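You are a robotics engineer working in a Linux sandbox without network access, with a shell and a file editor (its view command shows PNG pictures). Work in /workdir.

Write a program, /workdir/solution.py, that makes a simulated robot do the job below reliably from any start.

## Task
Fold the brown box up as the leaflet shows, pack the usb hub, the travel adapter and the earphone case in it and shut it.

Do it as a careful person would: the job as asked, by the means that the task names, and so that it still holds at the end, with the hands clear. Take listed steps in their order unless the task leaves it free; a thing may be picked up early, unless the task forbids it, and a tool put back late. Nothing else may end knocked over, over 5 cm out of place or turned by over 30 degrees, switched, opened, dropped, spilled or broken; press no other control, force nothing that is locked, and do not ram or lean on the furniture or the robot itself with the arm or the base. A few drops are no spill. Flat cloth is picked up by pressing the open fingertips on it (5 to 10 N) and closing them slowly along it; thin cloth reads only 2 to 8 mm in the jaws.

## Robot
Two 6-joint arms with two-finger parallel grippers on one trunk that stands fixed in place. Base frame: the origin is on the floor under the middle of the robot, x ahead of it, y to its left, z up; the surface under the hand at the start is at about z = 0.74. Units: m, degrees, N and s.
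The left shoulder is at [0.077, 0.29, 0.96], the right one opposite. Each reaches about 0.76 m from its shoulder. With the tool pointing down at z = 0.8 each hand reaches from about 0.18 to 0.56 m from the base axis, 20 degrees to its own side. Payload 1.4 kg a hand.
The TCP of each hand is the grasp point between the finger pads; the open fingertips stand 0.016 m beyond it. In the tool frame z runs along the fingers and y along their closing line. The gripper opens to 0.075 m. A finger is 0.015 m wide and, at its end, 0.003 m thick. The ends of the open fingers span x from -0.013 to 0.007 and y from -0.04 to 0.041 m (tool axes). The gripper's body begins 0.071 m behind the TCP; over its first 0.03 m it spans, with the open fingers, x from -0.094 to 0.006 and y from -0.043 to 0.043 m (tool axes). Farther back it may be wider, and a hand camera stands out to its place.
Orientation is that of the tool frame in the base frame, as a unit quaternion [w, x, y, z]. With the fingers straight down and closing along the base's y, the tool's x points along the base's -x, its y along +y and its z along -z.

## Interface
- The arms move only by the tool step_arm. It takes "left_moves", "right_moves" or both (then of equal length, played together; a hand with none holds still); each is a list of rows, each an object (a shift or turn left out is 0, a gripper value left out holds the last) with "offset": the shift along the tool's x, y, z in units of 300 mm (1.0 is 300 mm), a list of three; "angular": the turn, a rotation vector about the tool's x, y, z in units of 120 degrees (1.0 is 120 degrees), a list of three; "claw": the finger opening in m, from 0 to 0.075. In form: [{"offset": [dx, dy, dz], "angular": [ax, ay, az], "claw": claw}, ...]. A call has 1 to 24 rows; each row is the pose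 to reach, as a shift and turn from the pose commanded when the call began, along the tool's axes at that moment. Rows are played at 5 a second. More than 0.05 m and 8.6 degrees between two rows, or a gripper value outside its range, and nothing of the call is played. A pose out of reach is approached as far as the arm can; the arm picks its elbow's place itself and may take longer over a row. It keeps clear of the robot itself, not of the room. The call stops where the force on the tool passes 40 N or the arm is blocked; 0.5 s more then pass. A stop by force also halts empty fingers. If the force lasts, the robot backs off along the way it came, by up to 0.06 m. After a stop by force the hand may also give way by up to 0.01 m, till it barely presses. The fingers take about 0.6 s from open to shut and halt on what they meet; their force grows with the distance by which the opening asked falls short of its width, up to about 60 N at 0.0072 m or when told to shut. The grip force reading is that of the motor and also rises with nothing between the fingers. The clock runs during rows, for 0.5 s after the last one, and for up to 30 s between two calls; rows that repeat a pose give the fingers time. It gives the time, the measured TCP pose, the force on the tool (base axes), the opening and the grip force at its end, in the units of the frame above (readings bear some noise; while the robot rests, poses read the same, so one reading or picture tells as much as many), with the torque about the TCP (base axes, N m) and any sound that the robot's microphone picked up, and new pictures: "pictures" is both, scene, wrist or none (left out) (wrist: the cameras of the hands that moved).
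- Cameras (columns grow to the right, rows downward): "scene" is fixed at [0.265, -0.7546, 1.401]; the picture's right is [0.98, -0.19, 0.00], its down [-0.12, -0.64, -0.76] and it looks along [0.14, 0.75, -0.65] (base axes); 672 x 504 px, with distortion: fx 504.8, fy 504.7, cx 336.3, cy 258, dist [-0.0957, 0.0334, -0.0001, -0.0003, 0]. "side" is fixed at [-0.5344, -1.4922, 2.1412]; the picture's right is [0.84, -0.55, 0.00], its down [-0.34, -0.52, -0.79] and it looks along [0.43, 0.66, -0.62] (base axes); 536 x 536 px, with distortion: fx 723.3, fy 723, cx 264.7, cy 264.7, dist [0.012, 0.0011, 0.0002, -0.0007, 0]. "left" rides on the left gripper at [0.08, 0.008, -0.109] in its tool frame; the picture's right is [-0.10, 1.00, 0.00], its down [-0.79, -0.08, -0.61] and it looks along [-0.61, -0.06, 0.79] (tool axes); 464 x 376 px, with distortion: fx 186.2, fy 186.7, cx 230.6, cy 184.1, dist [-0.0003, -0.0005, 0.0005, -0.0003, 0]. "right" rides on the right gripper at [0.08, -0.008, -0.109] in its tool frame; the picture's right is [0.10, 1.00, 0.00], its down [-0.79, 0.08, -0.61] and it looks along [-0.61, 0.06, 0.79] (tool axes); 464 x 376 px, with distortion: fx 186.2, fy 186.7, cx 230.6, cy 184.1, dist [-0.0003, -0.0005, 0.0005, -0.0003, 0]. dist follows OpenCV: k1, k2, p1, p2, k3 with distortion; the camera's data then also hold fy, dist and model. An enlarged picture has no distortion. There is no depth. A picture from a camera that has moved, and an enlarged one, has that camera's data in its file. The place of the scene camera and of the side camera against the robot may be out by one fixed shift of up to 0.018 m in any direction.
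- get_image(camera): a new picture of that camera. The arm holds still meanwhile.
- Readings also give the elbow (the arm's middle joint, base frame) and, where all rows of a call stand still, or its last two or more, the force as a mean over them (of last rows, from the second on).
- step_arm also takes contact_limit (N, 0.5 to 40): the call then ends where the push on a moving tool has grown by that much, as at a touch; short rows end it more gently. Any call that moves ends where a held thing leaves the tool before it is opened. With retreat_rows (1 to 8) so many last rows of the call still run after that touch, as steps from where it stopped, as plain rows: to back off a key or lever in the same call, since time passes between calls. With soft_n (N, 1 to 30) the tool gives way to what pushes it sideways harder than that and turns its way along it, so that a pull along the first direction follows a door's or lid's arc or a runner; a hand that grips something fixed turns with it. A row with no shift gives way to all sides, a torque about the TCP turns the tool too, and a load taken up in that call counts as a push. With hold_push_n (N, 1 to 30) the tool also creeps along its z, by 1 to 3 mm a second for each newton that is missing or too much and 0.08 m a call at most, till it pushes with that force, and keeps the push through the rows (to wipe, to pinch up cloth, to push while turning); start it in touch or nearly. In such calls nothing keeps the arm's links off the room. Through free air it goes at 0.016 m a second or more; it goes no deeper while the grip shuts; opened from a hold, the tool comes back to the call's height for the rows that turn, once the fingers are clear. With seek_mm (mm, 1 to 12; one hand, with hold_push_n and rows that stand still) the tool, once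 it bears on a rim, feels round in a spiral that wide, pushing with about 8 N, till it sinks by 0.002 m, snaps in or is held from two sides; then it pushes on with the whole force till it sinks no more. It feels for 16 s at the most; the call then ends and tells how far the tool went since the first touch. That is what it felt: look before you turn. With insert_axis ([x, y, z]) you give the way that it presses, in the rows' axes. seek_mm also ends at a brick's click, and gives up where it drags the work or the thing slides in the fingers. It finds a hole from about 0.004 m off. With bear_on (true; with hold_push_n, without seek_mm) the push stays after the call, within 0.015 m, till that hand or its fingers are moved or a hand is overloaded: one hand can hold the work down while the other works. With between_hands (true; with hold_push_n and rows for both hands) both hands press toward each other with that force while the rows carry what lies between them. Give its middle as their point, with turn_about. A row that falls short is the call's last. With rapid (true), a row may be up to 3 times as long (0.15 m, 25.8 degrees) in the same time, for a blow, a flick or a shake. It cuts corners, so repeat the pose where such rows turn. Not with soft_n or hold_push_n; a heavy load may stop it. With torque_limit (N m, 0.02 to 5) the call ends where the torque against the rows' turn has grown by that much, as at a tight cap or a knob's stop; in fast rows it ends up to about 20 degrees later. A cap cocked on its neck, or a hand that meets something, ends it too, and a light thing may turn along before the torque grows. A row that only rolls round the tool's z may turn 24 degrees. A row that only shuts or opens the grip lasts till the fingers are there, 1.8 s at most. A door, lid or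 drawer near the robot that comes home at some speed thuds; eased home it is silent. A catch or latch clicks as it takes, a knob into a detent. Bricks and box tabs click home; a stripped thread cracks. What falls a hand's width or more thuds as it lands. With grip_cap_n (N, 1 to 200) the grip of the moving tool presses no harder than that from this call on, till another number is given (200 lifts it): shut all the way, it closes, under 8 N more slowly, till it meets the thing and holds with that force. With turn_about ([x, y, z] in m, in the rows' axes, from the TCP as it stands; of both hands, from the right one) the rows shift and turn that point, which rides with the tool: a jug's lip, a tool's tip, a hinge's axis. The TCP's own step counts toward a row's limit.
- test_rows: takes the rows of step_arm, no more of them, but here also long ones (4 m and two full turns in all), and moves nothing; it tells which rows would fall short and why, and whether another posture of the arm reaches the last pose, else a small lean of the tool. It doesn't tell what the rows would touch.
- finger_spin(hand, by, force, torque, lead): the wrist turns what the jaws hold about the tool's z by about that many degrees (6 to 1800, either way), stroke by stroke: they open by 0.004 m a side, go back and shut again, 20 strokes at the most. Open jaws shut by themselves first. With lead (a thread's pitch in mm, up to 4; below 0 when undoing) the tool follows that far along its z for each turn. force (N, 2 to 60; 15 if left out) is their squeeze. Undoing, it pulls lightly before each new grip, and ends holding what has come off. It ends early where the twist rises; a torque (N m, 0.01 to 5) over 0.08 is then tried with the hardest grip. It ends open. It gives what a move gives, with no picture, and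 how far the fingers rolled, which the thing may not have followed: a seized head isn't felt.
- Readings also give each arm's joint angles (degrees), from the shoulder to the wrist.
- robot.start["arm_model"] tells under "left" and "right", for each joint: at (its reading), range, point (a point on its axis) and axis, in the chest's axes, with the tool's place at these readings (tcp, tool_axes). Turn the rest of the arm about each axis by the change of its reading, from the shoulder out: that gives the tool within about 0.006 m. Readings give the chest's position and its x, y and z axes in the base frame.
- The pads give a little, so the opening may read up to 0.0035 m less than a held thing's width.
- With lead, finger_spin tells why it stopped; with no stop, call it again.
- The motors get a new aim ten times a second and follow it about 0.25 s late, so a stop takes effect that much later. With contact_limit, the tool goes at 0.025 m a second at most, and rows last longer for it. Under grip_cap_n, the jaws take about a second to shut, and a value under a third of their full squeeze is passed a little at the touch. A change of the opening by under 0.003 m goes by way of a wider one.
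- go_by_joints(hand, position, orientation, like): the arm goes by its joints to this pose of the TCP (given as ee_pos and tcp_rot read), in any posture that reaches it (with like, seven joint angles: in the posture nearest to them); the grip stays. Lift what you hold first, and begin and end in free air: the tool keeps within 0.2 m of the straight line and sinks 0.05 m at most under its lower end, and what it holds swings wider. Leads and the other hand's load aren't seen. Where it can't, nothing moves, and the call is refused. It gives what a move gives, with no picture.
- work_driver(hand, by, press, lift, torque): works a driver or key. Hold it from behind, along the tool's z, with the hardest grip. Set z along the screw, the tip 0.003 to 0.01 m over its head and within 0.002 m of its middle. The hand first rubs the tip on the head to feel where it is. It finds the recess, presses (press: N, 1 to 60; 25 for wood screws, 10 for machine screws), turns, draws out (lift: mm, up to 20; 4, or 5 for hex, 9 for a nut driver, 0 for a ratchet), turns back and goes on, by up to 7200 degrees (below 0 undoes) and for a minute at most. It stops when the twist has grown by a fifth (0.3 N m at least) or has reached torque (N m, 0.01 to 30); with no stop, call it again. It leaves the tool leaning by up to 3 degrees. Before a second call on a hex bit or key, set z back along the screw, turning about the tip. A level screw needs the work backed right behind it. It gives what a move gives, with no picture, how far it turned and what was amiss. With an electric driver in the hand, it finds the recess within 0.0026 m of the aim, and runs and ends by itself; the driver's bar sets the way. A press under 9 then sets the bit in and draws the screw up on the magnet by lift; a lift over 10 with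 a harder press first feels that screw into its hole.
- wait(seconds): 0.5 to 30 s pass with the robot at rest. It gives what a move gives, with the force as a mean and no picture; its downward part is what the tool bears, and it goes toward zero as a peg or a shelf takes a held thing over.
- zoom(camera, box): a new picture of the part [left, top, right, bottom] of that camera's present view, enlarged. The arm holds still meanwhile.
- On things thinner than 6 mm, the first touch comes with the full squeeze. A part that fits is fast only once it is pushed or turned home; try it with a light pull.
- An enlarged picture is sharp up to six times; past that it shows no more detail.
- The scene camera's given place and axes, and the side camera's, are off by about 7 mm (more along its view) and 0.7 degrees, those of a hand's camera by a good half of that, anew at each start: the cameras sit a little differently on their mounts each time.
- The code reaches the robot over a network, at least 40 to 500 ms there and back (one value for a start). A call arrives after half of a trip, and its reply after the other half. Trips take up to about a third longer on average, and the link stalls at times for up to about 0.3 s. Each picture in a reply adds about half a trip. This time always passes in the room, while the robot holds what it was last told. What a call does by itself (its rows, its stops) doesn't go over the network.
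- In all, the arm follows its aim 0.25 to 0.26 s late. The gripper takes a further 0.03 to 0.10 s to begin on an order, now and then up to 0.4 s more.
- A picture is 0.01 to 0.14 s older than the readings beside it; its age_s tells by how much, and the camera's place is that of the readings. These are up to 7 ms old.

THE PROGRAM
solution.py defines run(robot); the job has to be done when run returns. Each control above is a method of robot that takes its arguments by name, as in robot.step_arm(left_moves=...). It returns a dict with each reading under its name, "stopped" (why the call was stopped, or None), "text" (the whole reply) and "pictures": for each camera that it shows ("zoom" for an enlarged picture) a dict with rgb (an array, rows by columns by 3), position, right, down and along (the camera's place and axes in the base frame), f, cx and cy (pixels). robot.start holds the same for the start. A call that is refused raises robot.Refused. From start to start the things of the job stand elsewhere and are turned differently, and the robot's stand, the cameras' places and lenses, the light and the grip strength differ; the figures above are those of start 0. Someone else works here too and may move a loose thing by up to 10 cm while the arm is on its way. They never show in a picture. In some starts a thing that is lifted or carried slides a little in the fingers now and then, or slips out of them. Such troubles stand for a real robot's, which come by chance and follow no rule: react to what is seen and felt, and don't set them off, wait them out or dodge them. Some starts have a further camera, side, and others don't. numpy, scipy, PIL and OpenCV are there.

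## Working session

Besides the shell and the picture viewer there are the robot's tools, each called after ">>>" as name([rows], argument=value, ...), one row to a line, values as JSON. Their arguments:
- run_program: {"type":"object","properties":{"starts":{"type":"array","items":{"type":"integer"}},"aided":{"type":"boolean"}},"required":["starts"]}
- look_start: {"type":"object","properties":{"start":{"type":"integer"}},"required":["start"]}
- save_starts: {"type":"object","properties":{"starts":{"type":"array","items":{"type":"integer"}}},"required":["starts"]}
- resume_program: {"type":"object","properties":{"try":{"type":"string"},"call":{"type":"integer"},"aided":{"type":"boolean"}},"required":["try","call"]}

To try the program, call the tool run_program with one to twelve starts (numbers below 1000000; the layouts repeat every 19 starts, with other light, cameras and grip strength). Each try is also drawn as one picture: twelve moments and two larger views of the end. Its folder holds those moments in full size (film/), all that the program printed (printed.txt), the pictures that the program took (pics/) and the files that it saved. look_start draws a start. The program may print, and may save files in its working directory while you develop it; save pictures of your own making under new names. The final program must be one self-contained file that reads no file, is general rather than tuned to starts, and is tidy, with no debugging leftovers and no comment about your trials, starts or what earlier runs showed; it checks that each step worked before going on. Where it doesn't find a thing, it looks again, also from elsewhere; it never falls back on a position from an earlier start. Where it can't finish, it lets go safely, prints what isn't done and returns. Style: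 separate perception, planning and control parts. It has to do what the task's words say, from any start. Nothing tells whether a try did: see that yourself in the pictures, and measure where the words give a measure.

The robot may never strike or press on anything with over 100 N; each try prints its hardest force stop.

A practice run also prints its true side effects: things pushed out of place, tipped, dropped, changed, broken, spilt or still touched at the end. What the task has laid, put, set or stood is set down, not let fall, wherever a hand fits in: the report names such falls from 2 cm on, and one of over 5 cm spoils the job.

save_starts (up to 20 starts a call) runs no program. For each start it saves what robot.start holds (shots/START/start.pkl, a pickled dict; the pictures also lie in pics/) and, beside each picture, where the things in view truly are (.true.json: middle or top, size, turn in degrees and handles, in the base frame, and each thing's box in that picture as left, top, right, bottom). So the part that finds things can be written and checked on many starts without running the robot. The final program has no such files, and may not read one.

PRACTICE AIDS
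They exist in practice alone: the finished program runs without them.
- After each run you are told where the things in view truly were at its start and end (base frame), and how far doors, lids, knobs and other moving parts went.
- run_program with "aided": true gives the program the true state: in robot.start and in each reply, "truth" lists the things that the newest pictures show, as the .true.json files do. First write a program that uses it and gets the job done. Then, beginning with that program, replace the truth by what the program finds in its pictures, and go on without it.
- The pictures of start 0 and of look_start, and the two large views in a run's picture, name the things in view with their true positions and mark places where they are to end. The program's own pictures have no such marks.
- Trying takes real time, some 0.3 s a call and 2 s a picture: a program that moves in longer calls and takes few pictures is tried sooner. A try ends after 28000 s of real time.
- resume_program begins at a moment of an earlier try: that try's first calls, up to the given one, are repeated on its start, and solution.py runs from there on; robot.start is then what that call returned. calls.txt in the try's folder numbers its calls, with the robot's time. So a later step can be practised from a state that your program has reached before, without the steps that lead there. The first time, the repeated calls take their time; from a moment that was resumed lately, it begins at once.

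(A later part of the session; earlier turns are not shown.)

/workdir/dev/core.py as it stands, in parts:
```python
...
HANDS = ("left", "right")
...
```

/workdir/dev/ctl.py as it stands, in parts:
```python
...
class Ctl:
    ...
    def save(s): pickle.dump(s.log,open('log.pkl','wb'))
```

>>> run_program(starts=[1,4,9,12,14,16,17], aided=true)

```text
start 1: the program ran to its end; ended at 37 s after 25 calls; force stops 0; side effects: none; picture: runs/086_start1/film.png
truly, at the start (base frame, m): brown box middle [0.357, -0.096, 0.741], turned -175.0 degrees; usb hub middle [0.551, 0.055, 0.749], turned 100.0 degrees; brown box inside top [0.357, -0.098, 0.743], turned -175.0 degrees; travel adapter middle [0.583, 0.181, 0.754], turned -69.0 degrees; earphone case middle [0.557, -0.272, 0.752], turned 179.0 degrees; brown box back wall middle [0.366, -0.208, 0.741], turned to -0.0 degrees (shut 90.0, open 0.0); brown box left back ear middle [0.473, -0.199, 0.741], turned to 0.0 degrees (shut 90.0, open 0.0); brown box right back ear middle [0.259, -0.216, 0.741], turned to 0.0 degrees (shut 90.0, open 0.0); brown box lid middle [0.375, -0.314, 0.741], turned to 0.0 degrees (shut 90.0, open 0.0); brown box left side middle [0.464, -0.087, 0.741], turned to -0.0 degrees (shut 90.0, open 0.0); brown box right side middle [0.25, -0.105, 0.741], turned to -0.0 degrees (shut 90.0, open 0.0); brown box left lid wing middle [0.471, -0.31, 0.741], turned to 0.0 degrees (shut 90.0, open 0.0); brown box right lid wing middle [0.278, -0.326, 0.741], turned to 0.0 degrees (shut 90.0, open 0.0); door lever middle [0.089, 0.514, 1.021], turned to -0.0 degrees (shut 0.0, open 40.0); brown box front wall middle [0.348, 0.016, 0.741], turned to -0.0 degrees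 (shut 90.0, open 0.0); brown box lid flap middle [0.383, -0.417, 0.741], turned to 0.0 degrees (shut 90.0, open 0.0)
truly, at the end (base frame, m): brown box middle [0.357, -0.096, 0.741], turned -175.0 degrees; usb hub middle [0.551, 0.055, 0.749], turned 100.0 degrees; brown box inside top [0.357, -0.098, 0.743], turned -175.0 degrees; travel adapter middle [0.583, 0.181, 0.754], turned -69.0 degrees; earphone case middle [0.557, -0.272, 0.752], turned 179.0 degrees; brown box back wall middle [0.366, -0.208, 0.741], turned to -0.0 degrees (shut 90.0, open 0.0); brown box left back ear middle [0.473, -0.199, 0.741], turned to 0.0 degrees (shut 90.0, open 0.0); brown box left side middle [0.464, -0.087, 0.741], turned to -0.0 degrees (shut 90.0, open 0.0); brown box inner wall middle [0.343, 0.073, 0.741], turned to 0.0 degrees (shut 90.0, open 0.0); brown box right back ear middle [0.259, -0.216, 0.741], turned to 0.0 degrees (shut 90.0, open 0.0); brown box lid middle [0.375, -0.314, 0.741], turned to 0.0 degrees (shut 90.0, open 0.0); brown box right side middle [0.25, -0.105, 0.741], turned to -0.0 degrees (shut 90.0, open 0.0); brown box wall top middle [0.345, 0.045, 0.741], turned to -0.0 degrees (shut 90.0, open 0.0); brown box left lid wing middle [0.471, -0.31, 0.741], turned to 0.0 degrees (shut 90.0, open 0.0); brown box front wall middle [0.348, 0.016, 0.741], turned to -0.0 degrees (shut 90.0, open 0.0); brown box right lid wing middle [0.278, -0.326, 0.741], turned to 0.0 degrees (shut 90.0, open 0.0)
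truly, parts that move: brown box back wall turns from 90 (shut) to 0 (open) degrees: -0 at the start, -0 to -0 on the way, -0 at the end; brown box left back ear turns from 90 (shut) to 0 (open) degrees: 0 at the start, 0 to 0 on the way, 0 at the end; brown box right back ear turns from 90 (shut) to 0 (open) degrees: 0 at the start, 0 to 0 on the way, 0 at the end; brown box lid turns from 90 (shut) to 0 (open) degrees: 0 at the start, 0 to 0 on the way, 0 at the end; brown box left side turns from 90 (shut) to 0 (open) degrees: -0 at the start, -0 to -0 on the way, -0 at the end; brown box right side turns from 90 (shut) to 0 (open) degrees: -0 at the start, -0 to -0 on the way, -0 at the end; brown box left lid wing turns from 90 (shut) to 0 (open) degrees: 0 at the start, 0 to 0 on the way, 0 at the end; brown box right lid wing turns from 90 (shut) to 0 (open) degrees: 0 at the start, 0 to 0 on the way, 0 at the end

start 4: the program ran to its end; ended at 44 s after 25 calls; force stops 0; side effects: none; picture: runs/086_start4/film.png
truly, at the start (base frame, m): brown box middle [0.392, 0.022, 0.741], turned -174.0 degrees; usb hub middle [0.598, 0.122, 0.749], turned 83.0 degrees; brown box inside top [0.392, 0.02, 0.743], turned -174.0 degrees; travel adapter middle [0.613, -0.211, 0.754], turned 64.0 degrees; earphone case middle [0.594, -0.066, 0.752], turned -91.0 degrees; brown box right back ear middle [0.298, -0.101, 0.741], turned to 0.0 degrees (shut 90.0, open 0.0); brown box right lid wing middle [0.32, -0.21, 0.741], turned to 0.0 degrees (shut 90.0, open 0.0); brown box right front ear middle [0.273, 0.122, 0.741], turned to -0.0 degrees (shut 90.0, open 0.0); brown box back wall middle [0.405, -0.09, 0.741], turned to -0.0 degrees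 (shut 90.0, open 0.0); brown box lid middle [0.416, -0.196, 0.741], turned to 0.0 degrees (shut 90.0, open 0.0); brown box right side middle [0.286, 0.01, 0.741], turned to -0.0 degrees (shut 90.0, open 0.0); brown box front wall middle [0.38, 0.133, 0.741], turned to -0.0 degrees (shut 90.0, open 0.0); brown box wall top middle [0.377, 0.162, 0.741], turned to -0.0 degrees (shut 90.0, open 0.0); brown box inner wall middle [0.373, 0.19, 0.741], turned to -0.0 degrees (shut 90.0, open 0.0); brown box lid flap middle [0.428, -0.298, 0.741], turned to 0.0 degrees (shut 90.0, open 0.0); brown box left lid wing middle [0.513, -0.189, 0.741], turned to 0.0 degrees (shut 90.0, open 0.0)
truly, at the end (base frame, m): brown box middle [0.392, 0.022, 0.741], turned -174.0 degrees; usb hub middle [0.598, 0.122, 0.749], turned 83.0 degrees; brown box inside top [0.392, 0.02, 0.743], turned -174.0 degrees; travel adapter middle [0.613, -0.211, 0.754], turned 64.0 degrees; earphone case middle [0.594, -0.066, 0.752], turned -91.0 degrees; brown box inner wall middle [0.373, 0.19, 0.741], turned to -0.0 degrees (shut 90.0, open 0.0); brown box lid middle [0.416, -0.196, 0.741], turned to 0.0 degrees (shut 90.0, open 0.0); brown box wall top middle [0.377, 0.162, 0.741], turned to -0.0 degrees (shut 90.0, open 0.0); brown box right lid wing middle [0.32, -0.21, 0.741], turned to 0.0 degrees (shut 90.0, open 0.0); brown box back wall middle [0.405, -0.09, 0.741], turned to -0.0 degrees (shut 90.0, open 0.0); brown box front wall middle [0.38, 0.133, 0.741], turned to -0.0 degrees (shut 90.0, open 0.0); brown box right front ear middle [0.273, 0.122, 0.741], turned to -0.0 degrees (shut 90.0, open 0.0); brown box right back ear middle [0.298, -0.101, 0.741], turned to 0.0 degrees (shut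 90.0, open 0.0); brown box left lid wing middle [0.513, -0.189, 0.741], turned to 0.0 degrees (shut 90.0, open 0.0); brown box lid flap middle [0.428, -0.298, 0.741], turned to 0.0 degrees (shut 90.0, open 0.0); brown box left back ear middle [0.511, -0.078, 0.741], turned to 0.0 degrees (shut 90.0, open 0.0)
truly, parts that move: brown box right back ear turns from 90 (shut) to 0 (open) degrees: 0 at the start, 0 to 0 on the way, 0 at the end; brown box right lid wing turns from 90 (shut) to 0 (open) degrees: 0 at the start, 0 to 0 on the way, 0 at the end; brown box right front ear turns from 90 (shut) to 0 (open) degrees: -0 at the start, -0 to -0 on the way, -0 at the end; brown box back wall turns from 90 (shut) to 0 (open) degrees: -0 at the start, -0 to -0 on the way, -0 at the end; brown box lid turns from 90 (shut) to 0 (open) degrees: 0 at the start, 0 to 0 on the way, 0 at the end; brown box right side turns from 90 (shut) to 0 (open) degrees: -0 at the start, -0 to -0 on the way, -0 at the end; brown box front wall turns from 90 (shut) to 0 (open) degrees: -0 at the start, -0 to -0 on the way, -0 at the end; brown box wall top turns from 90 (shut) to 0 (open) degrees: -0 at the start, -0 to -0 on the way, -0 at the end

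start 9: the program ran to its end; ended at 30 s after 25 calls; force stops 0; side effects: none; picture: runs/086_start9/film.png
truly, at the start (base frame, m): brown box middle [0.309, 0.004, 0.741], turned 147.0 degrees; usb hub middle [0.525, 0.104, 0.749], turned -177.0 degrees; brown box inside top [0.308, 0.003, 0.743], turned 147.0 degrees; travel adapter middle [0.509, -0.044, 0.754], turned 167.0 degrees; earphone case middle [0.454, -0.265, 0.752], turned 38.0 degrees; brown box left back ear middle [0.337, -0.148, 0.741], turned to 0.0 degrees (shut 90.0, open 0.0); brown box right front ear middle [0.281, 0.157, 0.741], turned to -0.0 degrees (shut 90.0, open 0.0); brown box front wall middle [0.371, 0.098, 0.741], turned to -0.0 degrees (shut 90.0, open 0.0); brown box wall top middle [0.387, 0.122, 0.741], turned to -0.0 degrees (shut 90.0, open 0.0); brown box inner wall middle [0.402, 0.146, 0.741], turned to -0.0 degrees (shut 90.0, open 0.0); brown box right side middle [0.22, 0.063, 0.741], turned to -0.0 degrees (shut 90.0, open 0.0); brown box left side middle [0.399, -0.055, 0.741], turned to -0.0 degrees (shut 90.0, open 0.0); brown box left lid wing middle [0.268, -0.235, 0.741], turned to 0.0 degrees (shut 90.0, open 0.0); brown box back wall middle [0.248, -0.09, 0.741], turned to -0.0 degrees (shut 90.0, open 0.0); brown box lid middle [0.189, -0.179, 0.741], turned to -0.0 degrees (shut 90.0, open 0.0); brown box left front ear middle [0.46, 0.039, 0.741], turned to -0.0 degrees (shut 90.0, open 0.0)
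truly, at the end (base frame, m): brown box middle [0.309, 0.004, 0.741], turned 147.0 degrees; usb hub middle [0.525, 0.104, 0.749], turned -177.0 degrees; brown box inside top [0.308, 0.003, 0.743], turned 147.0 degrees; travel adapter middle [0.509, -0.044, 0.754], turned 167.0 degrees; earphone case middle [0.454, -0.265, 0.752], turned 38.0 degrees; brown box left back ear middle [0.337, -0.148, 0.741], turned to 0.0 degrees (shut 90.0, open 0.0); brown box right front ear middle [0.281, 0.157, 0.741], turned to -0.0 degrees (shut 90.0, open 0.0); brown box inner wall middle [0.402, 0.146, 0.741], turned to -0.0 degrees (shut 90.0, open 0.0); brown box wall top middle [0.387, 0.122, 0.741], turned to -0.0 degrees (shut 90.0, open 0.0); brown box front wall middle [0.371, 0.098, 0.741], turned to -0.0 degrees (shut 90.0, open 0.0); brown box left side middle [0.399, -0.055, 0.741], turned to -0.0 degrees (shut 90.0, open 0.0); brown box left lid wing middle [0.268, -0.235, 0.741], turned to 0.0 degrees (shut 90.0, open 0.0); brown box back wall middle [0.248, -0.09, 0.741], turned to -0.0 degrees (shut 90.0, open 0.0); brown box right side middle [0.22, 0.063, 0.741], turned to -0.0 degrees (shut 90.0, open 0.0); brown box lid middle [0.189, -0.179, 0.741], turned to -0.0 degrees (shut 90.0, open 0.0); brown box left front ear middle [0.46, 0.039, 0.741], turned to -0.0 degrees (shut 90.0, open 0.0)
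truly, parts that move: brown box left back ear turns from 90 (shut) to 0 (open) degrees: 0 at the start, 0 to 0 on the way, 0 at the end; brown box right front ear turns from 90 (shut) to 0 (open) degrees: -0 at the start, -0 to -0 on the way, -0 at the end; brown box front wall turns from 90 (shut) to 0 (open) degrees: -0 at the start, -0 to -0 on the way, -0 at the end; brown box wall top turns from 90 (shut) to 0 (open) degrees: -0 at the start, -0 to -0 on the way, -0 at the end; brown box inner wall turns from 90 (shut) to 0 (open) degrees: -0 at the start, -0 to -0 on the way, -0 at the end; brown box right side turns from 90 (shut) to 0 (open) degrees: -0 at the start, -0 to -0 on the way, -0 at the end; brown box left side turns from 90 (shut) to 0 (open) degrees: -0 at the start, -0 to -0 on the way, -0 at the end; brown box left lid wing turns from 90 (shut) to 0 (open) degrees: 0 at the start, 0 to 0 on the way, 0 at the end

start 12: the program ran to its end; ended at 34 s after 25 calls; force stops 0; side effects: none; picture: runs/086_start12/film.png
truly, at the start (base frame, m): brown box middle [0.355, 0.055, 0.741], turned 169.0 degrees; usb hub middle [0.532, 0.189, 0.749], turned 80.0 degrees; brown box inside top [0.355, 0.054, 0.743], turned 169.0 degrees; travel adapter middle [0.547, -0.201, 0.754], turned -66.0 degrees; earphone case middle [0.515, 0.053, 0.754], turned -49.0 degrees; brown box front wall middle [0.377, 0.166, 0.741], turned to 0.0 degrees (shut 90.0, open 0.0); brown box back wall middle [0.334, -0.055, 0.741], turned to -0.0 degrees (shut 90.0, open 0.0); brown box wall top middle [0.383, 0.194, 0.741], turned to 0.0 degrees (shut 90.0, open 0.0); brown box inner wall middle [0.388, 0.222, 0.741], turned to 0.0 degrees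 (shut 90.0, open 0.0); brown box lid middle [0.313, -0.16, 0.741], turned to -0.0 degrees (shut 90.0, open 0.0); brown box right front ear middle [0.272, 0.186, 0.741], turned to 0.0 degrees (shut 90.0, open 0.0); brown box right back ear middle [0.229, -0.034, 0.741], turned to 0.0 degrees (shut 90.0, open 0.0); brown box left back ear middle [0.439, -0.075, 0.742], turned to 0.0 degrees (shut 90.0, open 0.0); brown box right lid wing middle [0.218, -0.144, 0.741], turned to 0.0 degrees (shut 90.0, open 0.0); brown box left lid wing middle [0.408, -0.182, 0.741], turned to 0.0 degrees (shut 90.0, open 0.0); brown box left front ear middle [0.482, 0.145, 0.742], turned to 0.0 degrees (shut 90.0, open 0.0)
truly, at the end (base frame, m): brown box middle [0.355, 0.055, 0.741], turned 169.0 degrees; usb hub middle [0.532, 0.189, 0.749], turned 80.0 degrees; brown box inside top [0.355, 0.054, 0.743], turned 169.0 degrees; travel adapter middle [0.547, -0.201, 0.754], turned -66.0 degrees; earphone case middle [0.515, 0.053, 0.754], turned -49.0 degrees; brown box left lid wing middle [0.408, -0.182, 0.741], turned to 0.0 degrees (shut 90.0, open 0.0); brown box right front ear middle [0.272, 0.186, 0.741], turned to 0.0 degrees (shut 90.0, open 0.0); brown box wall top middle [0.383, 0.194, 0.741], turned to 0.0 degrees (shut 90.0, open 0.0); brown box front wall middle [0.377, 0.166, 0.741], turned to 0.0 degrees (shut 90.0, open 0.0); brown box lid middle [0.313, -0.16, 0.741], turned to -0.0 degrees (shut 90.0, open 0.0); brown box inner wall middle [0.388, 0.222, 0.741], turned to 0.0 degrees (shut 90.0, open 0.0); brown box left back ear middle [0.439, -0.075, 0.742], turned to 0.0 degrees (shut 90.0, open 0.0); brown box back wall middle [0.334, -0.055, 0.741], turned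 to -0.0 degrees (shut 90.0, open 0.0); brown box lid flap middle [0.293, -0.26, 0.741], turned to 0.0 degrees (shut 90.0, open 0.0); brown box right side middle [0.25, 0.076, 0.741], turned to 0.0 degrees (shut 90.0, open 0.0); brown box right lid wing middle [0.218, -0.144, 0.741], turned to 0.0 degrees (shut 90.0, open 0.0)
truly, parts that move: brown box front wall turns from 90 (shut) to 0 (open) degrees: 0 at the start, 0 to 0 on the way, 0 at the end; brown box back wall turns from 90 (shut) to 0 (open) degrees: -0 at the start, -0 to -0 on the way, -0 at the end; brown box wall top turns from 90 (shut) to 0 (open) degrees: 0 at the start, 0 to 0 on the way, 0 at the end; brown box inner wall turns from 90 (shut) to 0 (open) degrees: 0 at the start, 0 to 0 on the way, 0 at the end; brown box lid turns from 90 (shut) to 0 (open) degrees: -0 at the start, -0 to -0 on the way, -0 at the end; brown box right front ear turns from 90 (shut) to 0 (open) degrees: 0 at the start, 0 to 0 on the way, 0 at the end; brown box right back ear turns from 90 (shut) to 0 (open) degrees: 0 at the start, 0 to 0 on the way, 0 at the end; brown box left back ear turns from 90 (shut) to 0 (open) degrees: 0 at the start, 0 to 0 on the way, 0 at the end

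start 14: the program ran to its end; ended at 36 s after 25 calls; force stops 0; side effects: none; picture: runs/086_start14/film.png
truly, at the start (base frame, m): brown box middle [0.381, 0.022, 0.742], turned -162.0 degrees; usb hub middle [0.549, -0.068, 0.752], turned 108.0 degrees; brown box inside top [0.381, 0.02, 0.743], turned -162.0 degrees; travel adapter middle [0.558, -0.278, 0.756], turned -99.0 degrees; earphone case middle [0.489, -0.25, 0.755], turned 83.0 degrees; lattice grid middle [0.362, -0.545, 0.749], turned 0.0 degrees; brown box right front ear middle [0.244, 0.095, 0.742], turned to -0.0 degrees (shut 90.0, open 0.0); brown box right side middle [0.279, -0.012, 0.742], turned to -0.0 degrees (shut 90.0, open 0.0); brown box front wall middle [0.345, 0.128, 0.742], turned to -0.0 degrees (shut 90.0, open 0.0); brown box wall top middle [0.336, 0.156, 0.742], turned to -0.0 degrees (shut 90.0, open 0.0); brown box inner wall middle [0.327, 0.183, 0.742], turned to -0.0 degrees (shut 90.0, open 0.0); brown box right back ear middle [0.315, -0.118, 0.741], turned to 0.0 degrees (shut 90.0, open 0.0); brown box left front ear middle [0.447, 0.163, 0.741], turned to 0.0 degrees (shut 90.0, open 0.0); brown box left side middle [0.482, 0.056, 0.741], turned to -0.0 degrees (shut 90.0, open 0.0); brown box back wall middle [0.416, -0.085, 0.741], turned to -0.0 degrees (shut 90.0, open 0.0); brown box right lid wing middle [0.359, -0.22, 0.741], turned to 0.0 degrees (shut 90.0, open 0.0)
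truly, at the end (base frame, m): brown box middle [0.381, 0.022, 0.742], turned -162.0 degrees; usb hub middle [0.549, -0.068, 0.752], turned 108.0 degrees; brown box inside top [0.381, 0.02, 0.743], turned -162.0 degrees; travel adapter middle [0.558, -0.278, 0.756], turned -99.0 degrees; earphone case middle [0.489, -0.25, 0.755], turned 83.0 degrees; brown box inner wall middle [0.327, 0.183, 0.742], turned to -0.0 degrees (shut 90.0, open 0.0); brown box wall top middle [0.336, 0.156, 0.742], turned to -0.0 degrees (shut 90.0, open 0.0); brown box right lid wing middle [0.359, -0.22, 0.741], turned to 0.0 degrees (shut 90.0, open 0.0); brown box lid middle [0.45, -0.186, 0.741], turned to -0.0 degrees (shut 90.0, open 0.0); brown box front wall middle [0.345, 0.128, 0.742], turned to -0.0 degrees (shut 90.0, open 0.0); brown box right back ear middle [0.315, -0.118, 0.741], turned to 0.0 degrees (shut 90.0, open 0.0); brown box back wall middle [0.416, -0.085, 0.741], turned to -0.0 degrees (shut 90.0, open 0.0); brown box right front ear middle [0.244, 0.095, 0.742], turned to -0.0 degrees (shut 90.0, open 0.0); brown box left front ear middle [0.447, 0.163, 0.741], turned to 0.0 degrees (shut 90.0, open 0.0); brown box lid flap middle [0.483, -0.283, 0.741], turned to -0.0 degrees (shut 90.0, open 0.0); brown box left lid wing middle [0.543, -0.159, 0.741], turned to 0.0 degrees (shut 90.0, open 0.0)
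truly, parts that move: brown box right front ear turns from 90 (shut) to 0 (open) degrees: -0 at the start, -0 to -0 on the way, -0 at the end; brown box right side turns from 90 (shut) to 0 (open) degrees: -0 at the start, -0 to -0 on the way, -0 at the end; brown box front wall turns from 90 (shut) to 0 (open) degrees: -0 at the start, -0 to -0 on the way, -0 at the end; brown box wall top turns from 90 (shut) to 0 (open) degrees: -0 at the start, -0 to -0 on the way, -0 at the end; brown box inner wall turns from 90 (shut) to 0 (open) degrees: -0 at the start, -0 to -0 on the way, -0 at the end; brown box right back ear turns from 90 (shut) to 0 (open) degrees: 0 at the start, 0 to 0 on the way, 0 at the end; brown box left front ear turns from 90 (shut) to 0 (open) degrees: 0 at the start, 0 to 0 on the way, 0 at the end; brown box left side turns from 90 (shut) to 0 (open) degrees: -0 at the start, -0 to -0 on the way, -0 at the end

start 16: the program ran to its end; ended at 31 s after 25 calls; force stops 0; side effects: none; picture: runs/086_start16/film.png
truly, at the start (base frame, m): brown box middle [0.355, -0.095, 0.742], turned -168.0 degrees; usb hub middle [0.513, 0.123, 0.749], turned -105.0 degrees; brown box inside top [0.356, -0.097, 0.743], turned -168.0 degrees; travel adapter middle [0.546, -0.008, 0.754], turned 177.0 degrees; earphone case middle [0.516, -0.25, 0.754], turned -59.0 degrees; brown box back wall middle [0.378, -0.205, 0.742], turned to -0.0 degrees (shut 90.0, open 0.0); brown box right back ear middle [0.273, -0.226, 0.741], turned to 0.0 degrees (shut 90.0, open 0.0); brown box inner wall middle [0.32, 0.071, 0.742], turned to -0.0 degrees (shut 90.0, open 0.0); brown box wall top middle [0.326, 0.043, 0.742], turned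 to -0.0 degrees (shut 90.0, open 0.0); brown box right front ear middle [0.227, -0.007, 0.741], turned to 0.0 degrees (shut 90.0, open 0.0); brown box right side middle [0.25, -0.117, 0.741], turned to 0.0 degrees (shut 90.0, open 0.0); brown box front wall middle [0.332, 0.015, 0.742], turned to -0.0 degrees (shut 90.0, open 0.0); brown box lid middle [0.4, -0.31, 0.742], turned to 0.0 degrees (shut 90.0, open 0.0); brown box left back ear middle [0.483, -0.182, 0.742], turned to 0.0 degrees (shut 90.0, open 0.0); brown box right lid wing middle [0.306, -0.333, 0.742], turned to -0.0 degrees (shut 90.0, open 0.0); brown box left side middle [0.46, -0.073, 0.742], turned to -0.0 degrees (shut 90.0, open 0.0)
truly, at the end (base frame, m): brown box middle [0.355, -0.095, 0.742], turned -168.0 degrees; usb hub middle [0.513, 0.123, 0.749], turned -105.0 degrees; brown box inside top [0.356, -0.097, 0.743], turned -168.0 degrees; travel adapter middle [0.546, -0.008, 0.754], turned 177.0 degrees; earphone case middle [0.516, -0.25, 0.754], turned -59.0 degrees; brown box back wall middle [0.378, -0.205, 0.742], turned to -0.0 degrees (shut 90.0, open 0.0); brown box left back ear middle [0.483, -0.182, 0.742], turned to 0.0 degrees (shut 90.0, open 0.0); brown box right back ear middle [0.273, -0.226, 0.741], turned to 0.0 degrees (shut 90.0, open 0.0); brown box inner wall middle [0.32, 0.071, 0.742], turned to -0.0 degrees (shut 90.0, open 0.0); brown box left side middle [0.46, -0.073, 0.742], turned to -0.0 degrees (shut 90.0, open 0.0); brown box lid middle [0.4, -0.31, 0.742], turned to 0.0 degrees (shut 90.0, open 0.0); brown box right side middle [0.25, -0.117, 0.741], turned to 0.0 degrees (shut 90.0, open 0.0); brown box wall top middle [0.326, 0.043, 0.742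], turned to -0.0 degrees (shut 90.0, open 0.0); brown box left lid wing middle [0.496, -0.293, 0.742], turned to -0.0 degrees (shut 90.0, open 0.0); brown box right lid wing middle [0.306, -0.333, 0.742], turned to -0.0 degrees (shut 90.0, open 0.0); brown box front wall middle [0.332, 0.015, 0.742], turned to -0.0 degrees (shut 90.0, open 0.0)
truly, parts that move: brown box back wall turns from 90 (shut) to 0 (open) degrees: -0 at the start, -0 to -0 on the way, -0 at the end; brown box right back ear turns from 90 (shut) to 0 (open) degrees: 0 at the start, 0 to 0 on the way, 0 at the end; brown box inner wall turns from 90 (shut) to 0 (open) degrees: -0 at the start, -0 to -0 on the way, -0 at the end; brown box wall top turns from 90 (shut) to 0 (open) degrees: -0 at the start, -0 to -0 on the way, -0 at the end; brown box right front ear turns from 90 (shut) to 0 (open) degrees: 0 at the start, 0 to 0 on the way, 0 at the end; brown box right side turns from 90 (shut) to 0 (open) degrees: 0 at the start, 0 to 0 on the way, 0 at the end; brown box front wall turns from 90 (shut) to 0 (open) degrees: -0 at the start, -0 to -0 on the way, -0 at the end; brown box lid turns from 90 (shut) to 0 (open) degrees: 0 at the start, 0 to 0 on the way, 0 at the end

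start 17: the program ran to its end; ended at 31 s after 25 calls; force stops 0; side effects: none; picture: runs/086_start17/film.png
truly, at the start (base frame, m): brown box middle [0.361, 0.14, 0.742], turned 166.0 degrees; usb hub middle [0.538, 0.159, 0.751], turned 18.0 degrees; brown box inside top [0.361, 0.138, 0.743], turned 166.0 degrees; travel adapter middle [0.543, 0.067, 0.754], turned -134.0 degrees; earphone case middle [0.53, -0.146, 0.752], turned -69.0 degrees; brown box lid middle [0.308, -0.073, 0.742], turned to 0.0 degrees (shut 90.0, open 0.0); brown box right lid wing middle [0.214, -0.052, 0.741], turned to 0.0 degrees (shut 90.0, open 0.0); brown box back wall middle [0.334, 0.031, 0.742], turned to -0.0 degrees (shut 90.0, open 0.0); brown box front wall middle [0.389, 0.249, 0.742], turned to 0.0 degrees (shut 90.0, open 0.0); brown box right back ear middle [0.231, 0.058, 0.742], turned to -0.0 degrees (shut 90.0, open 0.0); brown box wall top middle [0.396, 0.277, 0.742], turned to -0.0 degrees (shut 90.0, open 0.0); brown box right front ear middle [0.285, 0.275, 0.741], turned to 0.0 degrees (shut 90.0, open 0.0); brown box lid flap middle [0.284, -0.172, 0.741], turned to 0.0 degrees (shut 90.0, open 0.0); brown box inner wall middle [0.402, 0.305, 0.742], turned to -0.0 degrees (shut 90.0, open 0.0); brown box left lid wing middle [0.401, -0.099, 0.742], turned to -0.0 degrees (shut 90.0, open 0.0); brown box right side middle [0.257, 0.166, 0.742], turned to 0.0 degrees (shut 90.0, open 0.0)
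truly, at the end (base frame, m): brown box middle [0.361, 0.14, 0.742], turned 166.0 degrees; usb hub middle [0.538, 0.159, 0.751], turned 18.0 degrees; brown box inside top [0.361, 0.138, 0.743], turned 166.0 degrees; travel adapter middle [0.543, 0.067, 0.754], turned -134.0 degrees; earphone case middle [0.53, -0.146, 0.752], turned -69.0 degrees; brown box right side middle [0.257, 0.166, 0.742], turned to 0.0 degrees (shut 90.0, open 0.0); brown box left lid wing middle [0.401, -0.099, 0.742], turned to -0.0 degrees (shut 90.0, open 0.0); brown box right front ear middle [0.285, 0.275, 0.741], turned to 0.0 degrees (shut 90.0, open 0.0); brown box lid flap middle [0.284, -0.172, 0.741], turned to 0.0 degrees (shut 90.0, open 0.0); brown box front wall middle [0.389, 0.249, 0.742], turned to 0.0 degrees (shut 90.0, open 0.0); brown box lid middle [0.308, -0.073, 0.742], turned to 0.0 degrees (shut 90.0, open 0.0); brown box wall top middle [0.396, 0.277, 0.742], turned to -0.0 degrees (shut 90.0, open 0.0); brown box inner wall middle [0.402, 0.305, 0.742], turned to -0.0 degrees (shut 90.0, open 0.0); brown box right back ear middle [0.231, 0.058, 0.742], turned to -0.0 degrees (shut 90.0, open 0.0); brown box back wall middle [0.334, 0.031, 0.742], turned to -0.0 degrees (shut 90.0, open 0.0); brown box left side middle [0.465, 0.114, 0.741], turned to -0.0 degrees (shut 90.0, open 0.0)
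truly, parts that move: brown box lid turns from 90 (shut) to 0 (open) degrees: 0 at the start, 0 to 0 on the way, 0 at the end; brown box right lid wing turns from 90 (shut) to 0 (open) degrees: 0 at the start, 0 to 0 on the way, 0 at the end; brown box back wall turns from 90 (shut) to 0 (open) degrees: -0 at the start, -0 to -0 on the way, -0 at the end; brown box front wall turns from 90 (shut) to 0 (open) degrees: 0 at the start, 0 to 0 on the way, 0 at the end; brown box right back ear turns from 90 (shut) to 0 (open) degrees: -0 at the start, -0 to -0 on the way, -0 at the end; brown box wall top turns from 90 (shut) to 0 (open) degrees: -0 at the start, -0 to -0 on the way, -0 at the end; brown box right front ear turns from 90 (shut) to 0 (open) degrees: 0 at the start, 0 to 0 on the way, 0 at the end; brown box lid flap turns from 90 (shut) to 0 (open) degrees: 0 at the start, 0 to 0 on the way, 0 at the end
```

```bash
cd /workdir/dev; cat > t.py <<'E'
from core import *
import pickle,glob
from PIL import Image
S,L,T=pickle.load(open('/workdir/runs/086_start16/survey.pkl','rb'))
ims=[cv2.resize(l['pic']['rgb'],(348,282),interpolation=cv2.INTER_AREA) for l in L[0::2]+L[1::2]]+[np.zeros((282,348,3),np.uint8)]
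Image.fromarray(np.vstack([np.hstack(ims[i:i+5]) for i in (0,5,10)])).save('/workdir/pics/m.png')
E
python t.py
```

```text
(no output)
```

View /workdir/pics/m.png

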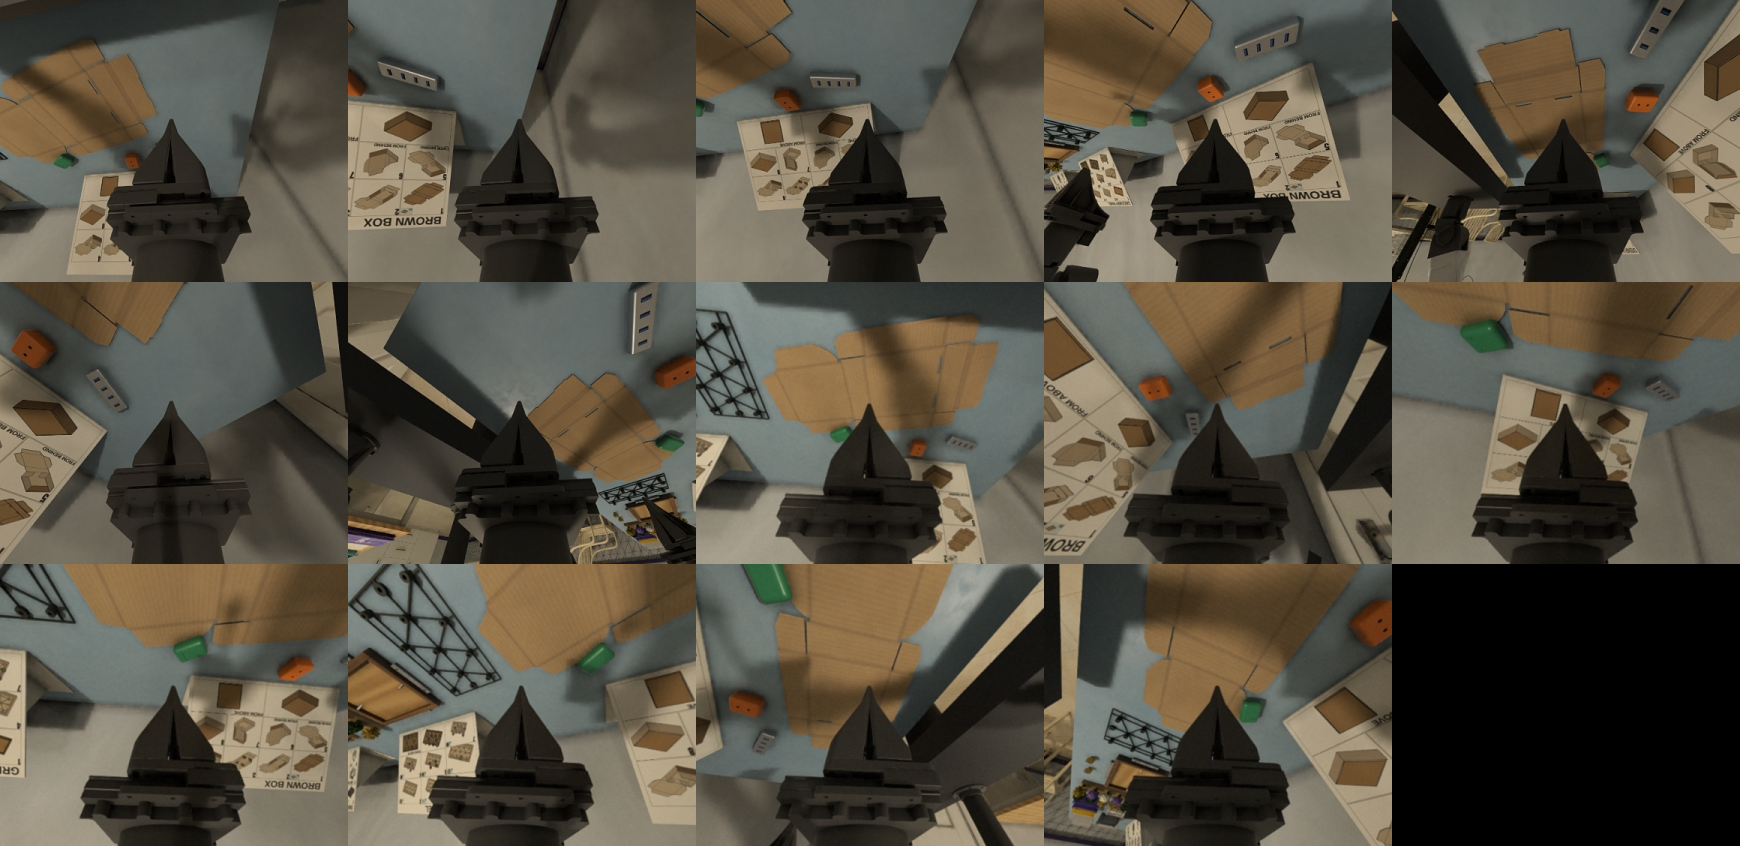

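```bash
cd /workdir/dev; cat > t.py <<'E'
from core import *
import pickle,glob,json
np.set_printoptions(precision=2,suppress=True,linewidth=200)
def proj(p,P):
    Q=(P-p['position'])@np.c_[p['right'],p['down'],p['along']]; return Q[:,:2]/Q[:,2:]*p['f']+[p['cx'],p['cy']]
def ch(v): v=np.asarray(v,float)+2; return np.stack([np.log(v[...,0]/v[...,2]),np.log(v[...,1]/np.sqrt(v[...,0]*v[...,2]))],-1)
for s in range(19):
    st=pickle.load(open(f'/workdir/shots/{s}/start.pkl','rb')); o=f'{s:2d}'
    for h in HANDS:
        p=st['pictures'][h]; im=cv2.GaussianBlur(p['rgb'].astype(np.float32),(0,0),1.5)
        cx,cy=int(p['cx']),int(p['cy']); g=im[cy+115:cy+185,cx-35:cx+35].reshape(-1,3).mean(0)
        c=(ch(im)-ch(g))[:cy-25]; b=im.mean(-1)[:cy-25]
        card=(c[...,0]>.35)&(b>25); tab=(c[...,0]<-.15)&(b>25)
        f=lambda m: f"{np.percentile(c[m][:,0],[10,50,90])} {np.median(c[m][:,1]):.2f} b{np.median(b[m]):.0f}" if m.sum()>500 else '-'
        o+=f' | g{ch(g)} {g.mean():.0f} C{f(card)} T{f(tab)}'
    print(o)
E
python t.py
```

```text
 0 | g[0.29 0.04] 54 C[0.4  0.42 0.46] 0.05 b118 T[-0.32 -0.31 -0.26] 0.02 b124 | g[0.27 0.07] 28 C[0.36 0.37 0.41] 0.04 b112 T[-0.39 -0.37 -0.31] -0.00 b120
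 1 | g[0.32 0.05] 33 C- T[-0.33 -0.3  -0.26] 0.01 b114 | g[0.43 0.05] 29 C[0.36 0.38 0.45] 0.04 b91 T[-0.4  -0.38 -0.31] 0.01 b94
 2 | g[0.22 0.06] 54 C[0.4  0.42 0.45] 0.05 b120 T[-0.32 -0.31 -0.26] 0.02 b129 | g[0.23 0.1 ] 27 C[0.35 0.37 0.41] 0.03 b110 T[-0.39 -0.37 -0.33] -0.01 b127
 3 | g[0.41 0.07] 24 C[0.35 0.36 0.37] 0.03 b71 T[-0.41 -0.38 -0.31] -0.01 b61 | g[0.36 0.06] 34 C[0.39 0.42 0.45] 0.05 b85 T[-0.37 -0.33 -0.29] 0.01 b59
 4 | g[0.29 0.05] 59 C[0.39 0.42 0.44] 0.06 b129 T[-0.32 -0.3  -0.25] 0.02 b128 | g[0.32 0.09] 28 C[0.35 0.36 0.39] 0.03 b115 T[-0.4  -0.38 -0.34] -0.01 b132
 5 | g[0.26 0.04] 46 C[0.4  0.42 0.48] 0.05 b106 T[-0.33 -0.31 -0.28] 0.01 b109 | g[0.3  0.06] 20 C[0.36 0.37 0.42] 0.03 b88 T[-0.41 -0.39 -0.35] -0.00 b100
 6 | g[0.24 0.06] 43 C[0.4  0.42 0.45] 0.05 b114 T[-0.33 -0.31 -0.28] 0.02 b117 | g[0.36 0.09] 21 C[0.35 0.39 0.43] 0.04 b54 T[-0.43 -0.4  -0.36] -0.02 b122
 7 | g[0.25 0.07] 38 C[0.4  0.43 0.48] 0.04 b100 T[-0.33 -0.31 -0.28] 0.01 b84 | g[0.35 0.11] 18 C[0.36 0.38 0.42] 0.04 b49 T[-0.46 -0.43 -0.38] -0.02 b94
 8 | g[0.31 0.08] 34 C[0.38 0.41 0.46] 0.04 b93 T[-0.37 -0.34 -0.31] 0.01 b95 | g[0.19 0.08] 37 C[0.41 0.43 0.48] 0.04 b96 T[-0.34 -0.31 -0.28] 0.01 b76
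 9 | g[0.28 0.05] 34 C[0.41 0.44 0.55] 0.05 b81 T[-0.35 -0.33 -0.31] 0.01 b87 | g[0.35 0.11] 21 C[0.35 0.37 0.42] 0.03 b63 T[-0.43 -0.41 -0.36] -0.02 b124
10 | g[0.31 0.06] 34 C[0.38 0.4  0.44] 0.04 b103 T[-0.36 -0.33 -0.31] 0.01 b97 | g[0.31 0.06] 31 C[0.37 0.39 0.42] 0.04 b106 T[-0.38 -0.35 -0.31] 0.01 b112
11 | g[0.18 0.09] 42 C[0.42 0.44 0.47] 0.04 b98 T[-0.31 -0.3  -0.27] 0.01 b106 | g[0.43 0.1 ] 15 C[0.36 0.38 0.41] 0.04 b44 T[-0.48 -0.46 -0.39] -0.02 b91
12 | g[0.24 0.07] 57 C[0.4  0.42 0.45] 0.05 b128 T[-0.31 -0.3  -0.29] 0.01 b134 | g[0.5  0.07] 25 C[0.35 0.37 0.41] 0.04 b65 T[-0.45 -0.43 -0.37] -0.02 b133
13 | g[0.26 0.06] 38 C[0.41 0.44 0.52] 0.05 b85 T[-0.34 -0.31 -0.26] 0.02 b56 | g[0.32 0.07] 26 C[0.37 0.4  0.47] 0.04 b84 T[-0.39 -0.35 -0.31] 0.00 b74
14 | g[0.28 0.06] 53 C[0.4  0.42 0.44] 0.04 b119 T[-0.32 -0.29 -0.26] 0.02 b83 | g[0.23 0.1 ] 31 C[0.42 0.58 0.65] 0.06 b69 T[-0.35 -0.32 -0.29] 0.00 b99
15 | g[0.33 0.05] 35 C[0.36 0.38 0.4 ] 0.04 b117 T[-0.35 -0.33 -0.3 ] 0.01 b87 | g[0.33 0.04] 32 C[0.4  0.55 0.64] 0.08 b96 T[-0.38 -0.35 -0.3 ] 0.01 b99
16 | g[0.29 0.05] 36 C[0.39 0.42 0.47] 0.05 b96 T[-0.35 -0.33 -0.29] 0.01 b85 | g[0.3  0.06] 26 C[0.37 0.39 0.44] 0.04 b102 T[-0.38 -0.35 -0.31] 0.00 b108
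17 | g[0.25 0.06] 35 C[0.39 0.41 0.44] 0.04 b99 T[-0.34 -0.32 -0.29] 0.01 b83 | g[0.33 0.07] 34 C[0.38 0.4  0.47] 0.04 b100 T[-0.37 -0.33 -0.3 ] 0.01 b64
18 | g[0.29 0.05] 36 C[0.38 0.4  0.47] 0.04 b108 T[-0.35 -0.32 -0.27] 0.01 b81 | g[0.41 0.07] 18 C[0.36 0.38 0.41] 0.04 b50 T[-0.47 -0.44 -0.36] -0.02 b108
```

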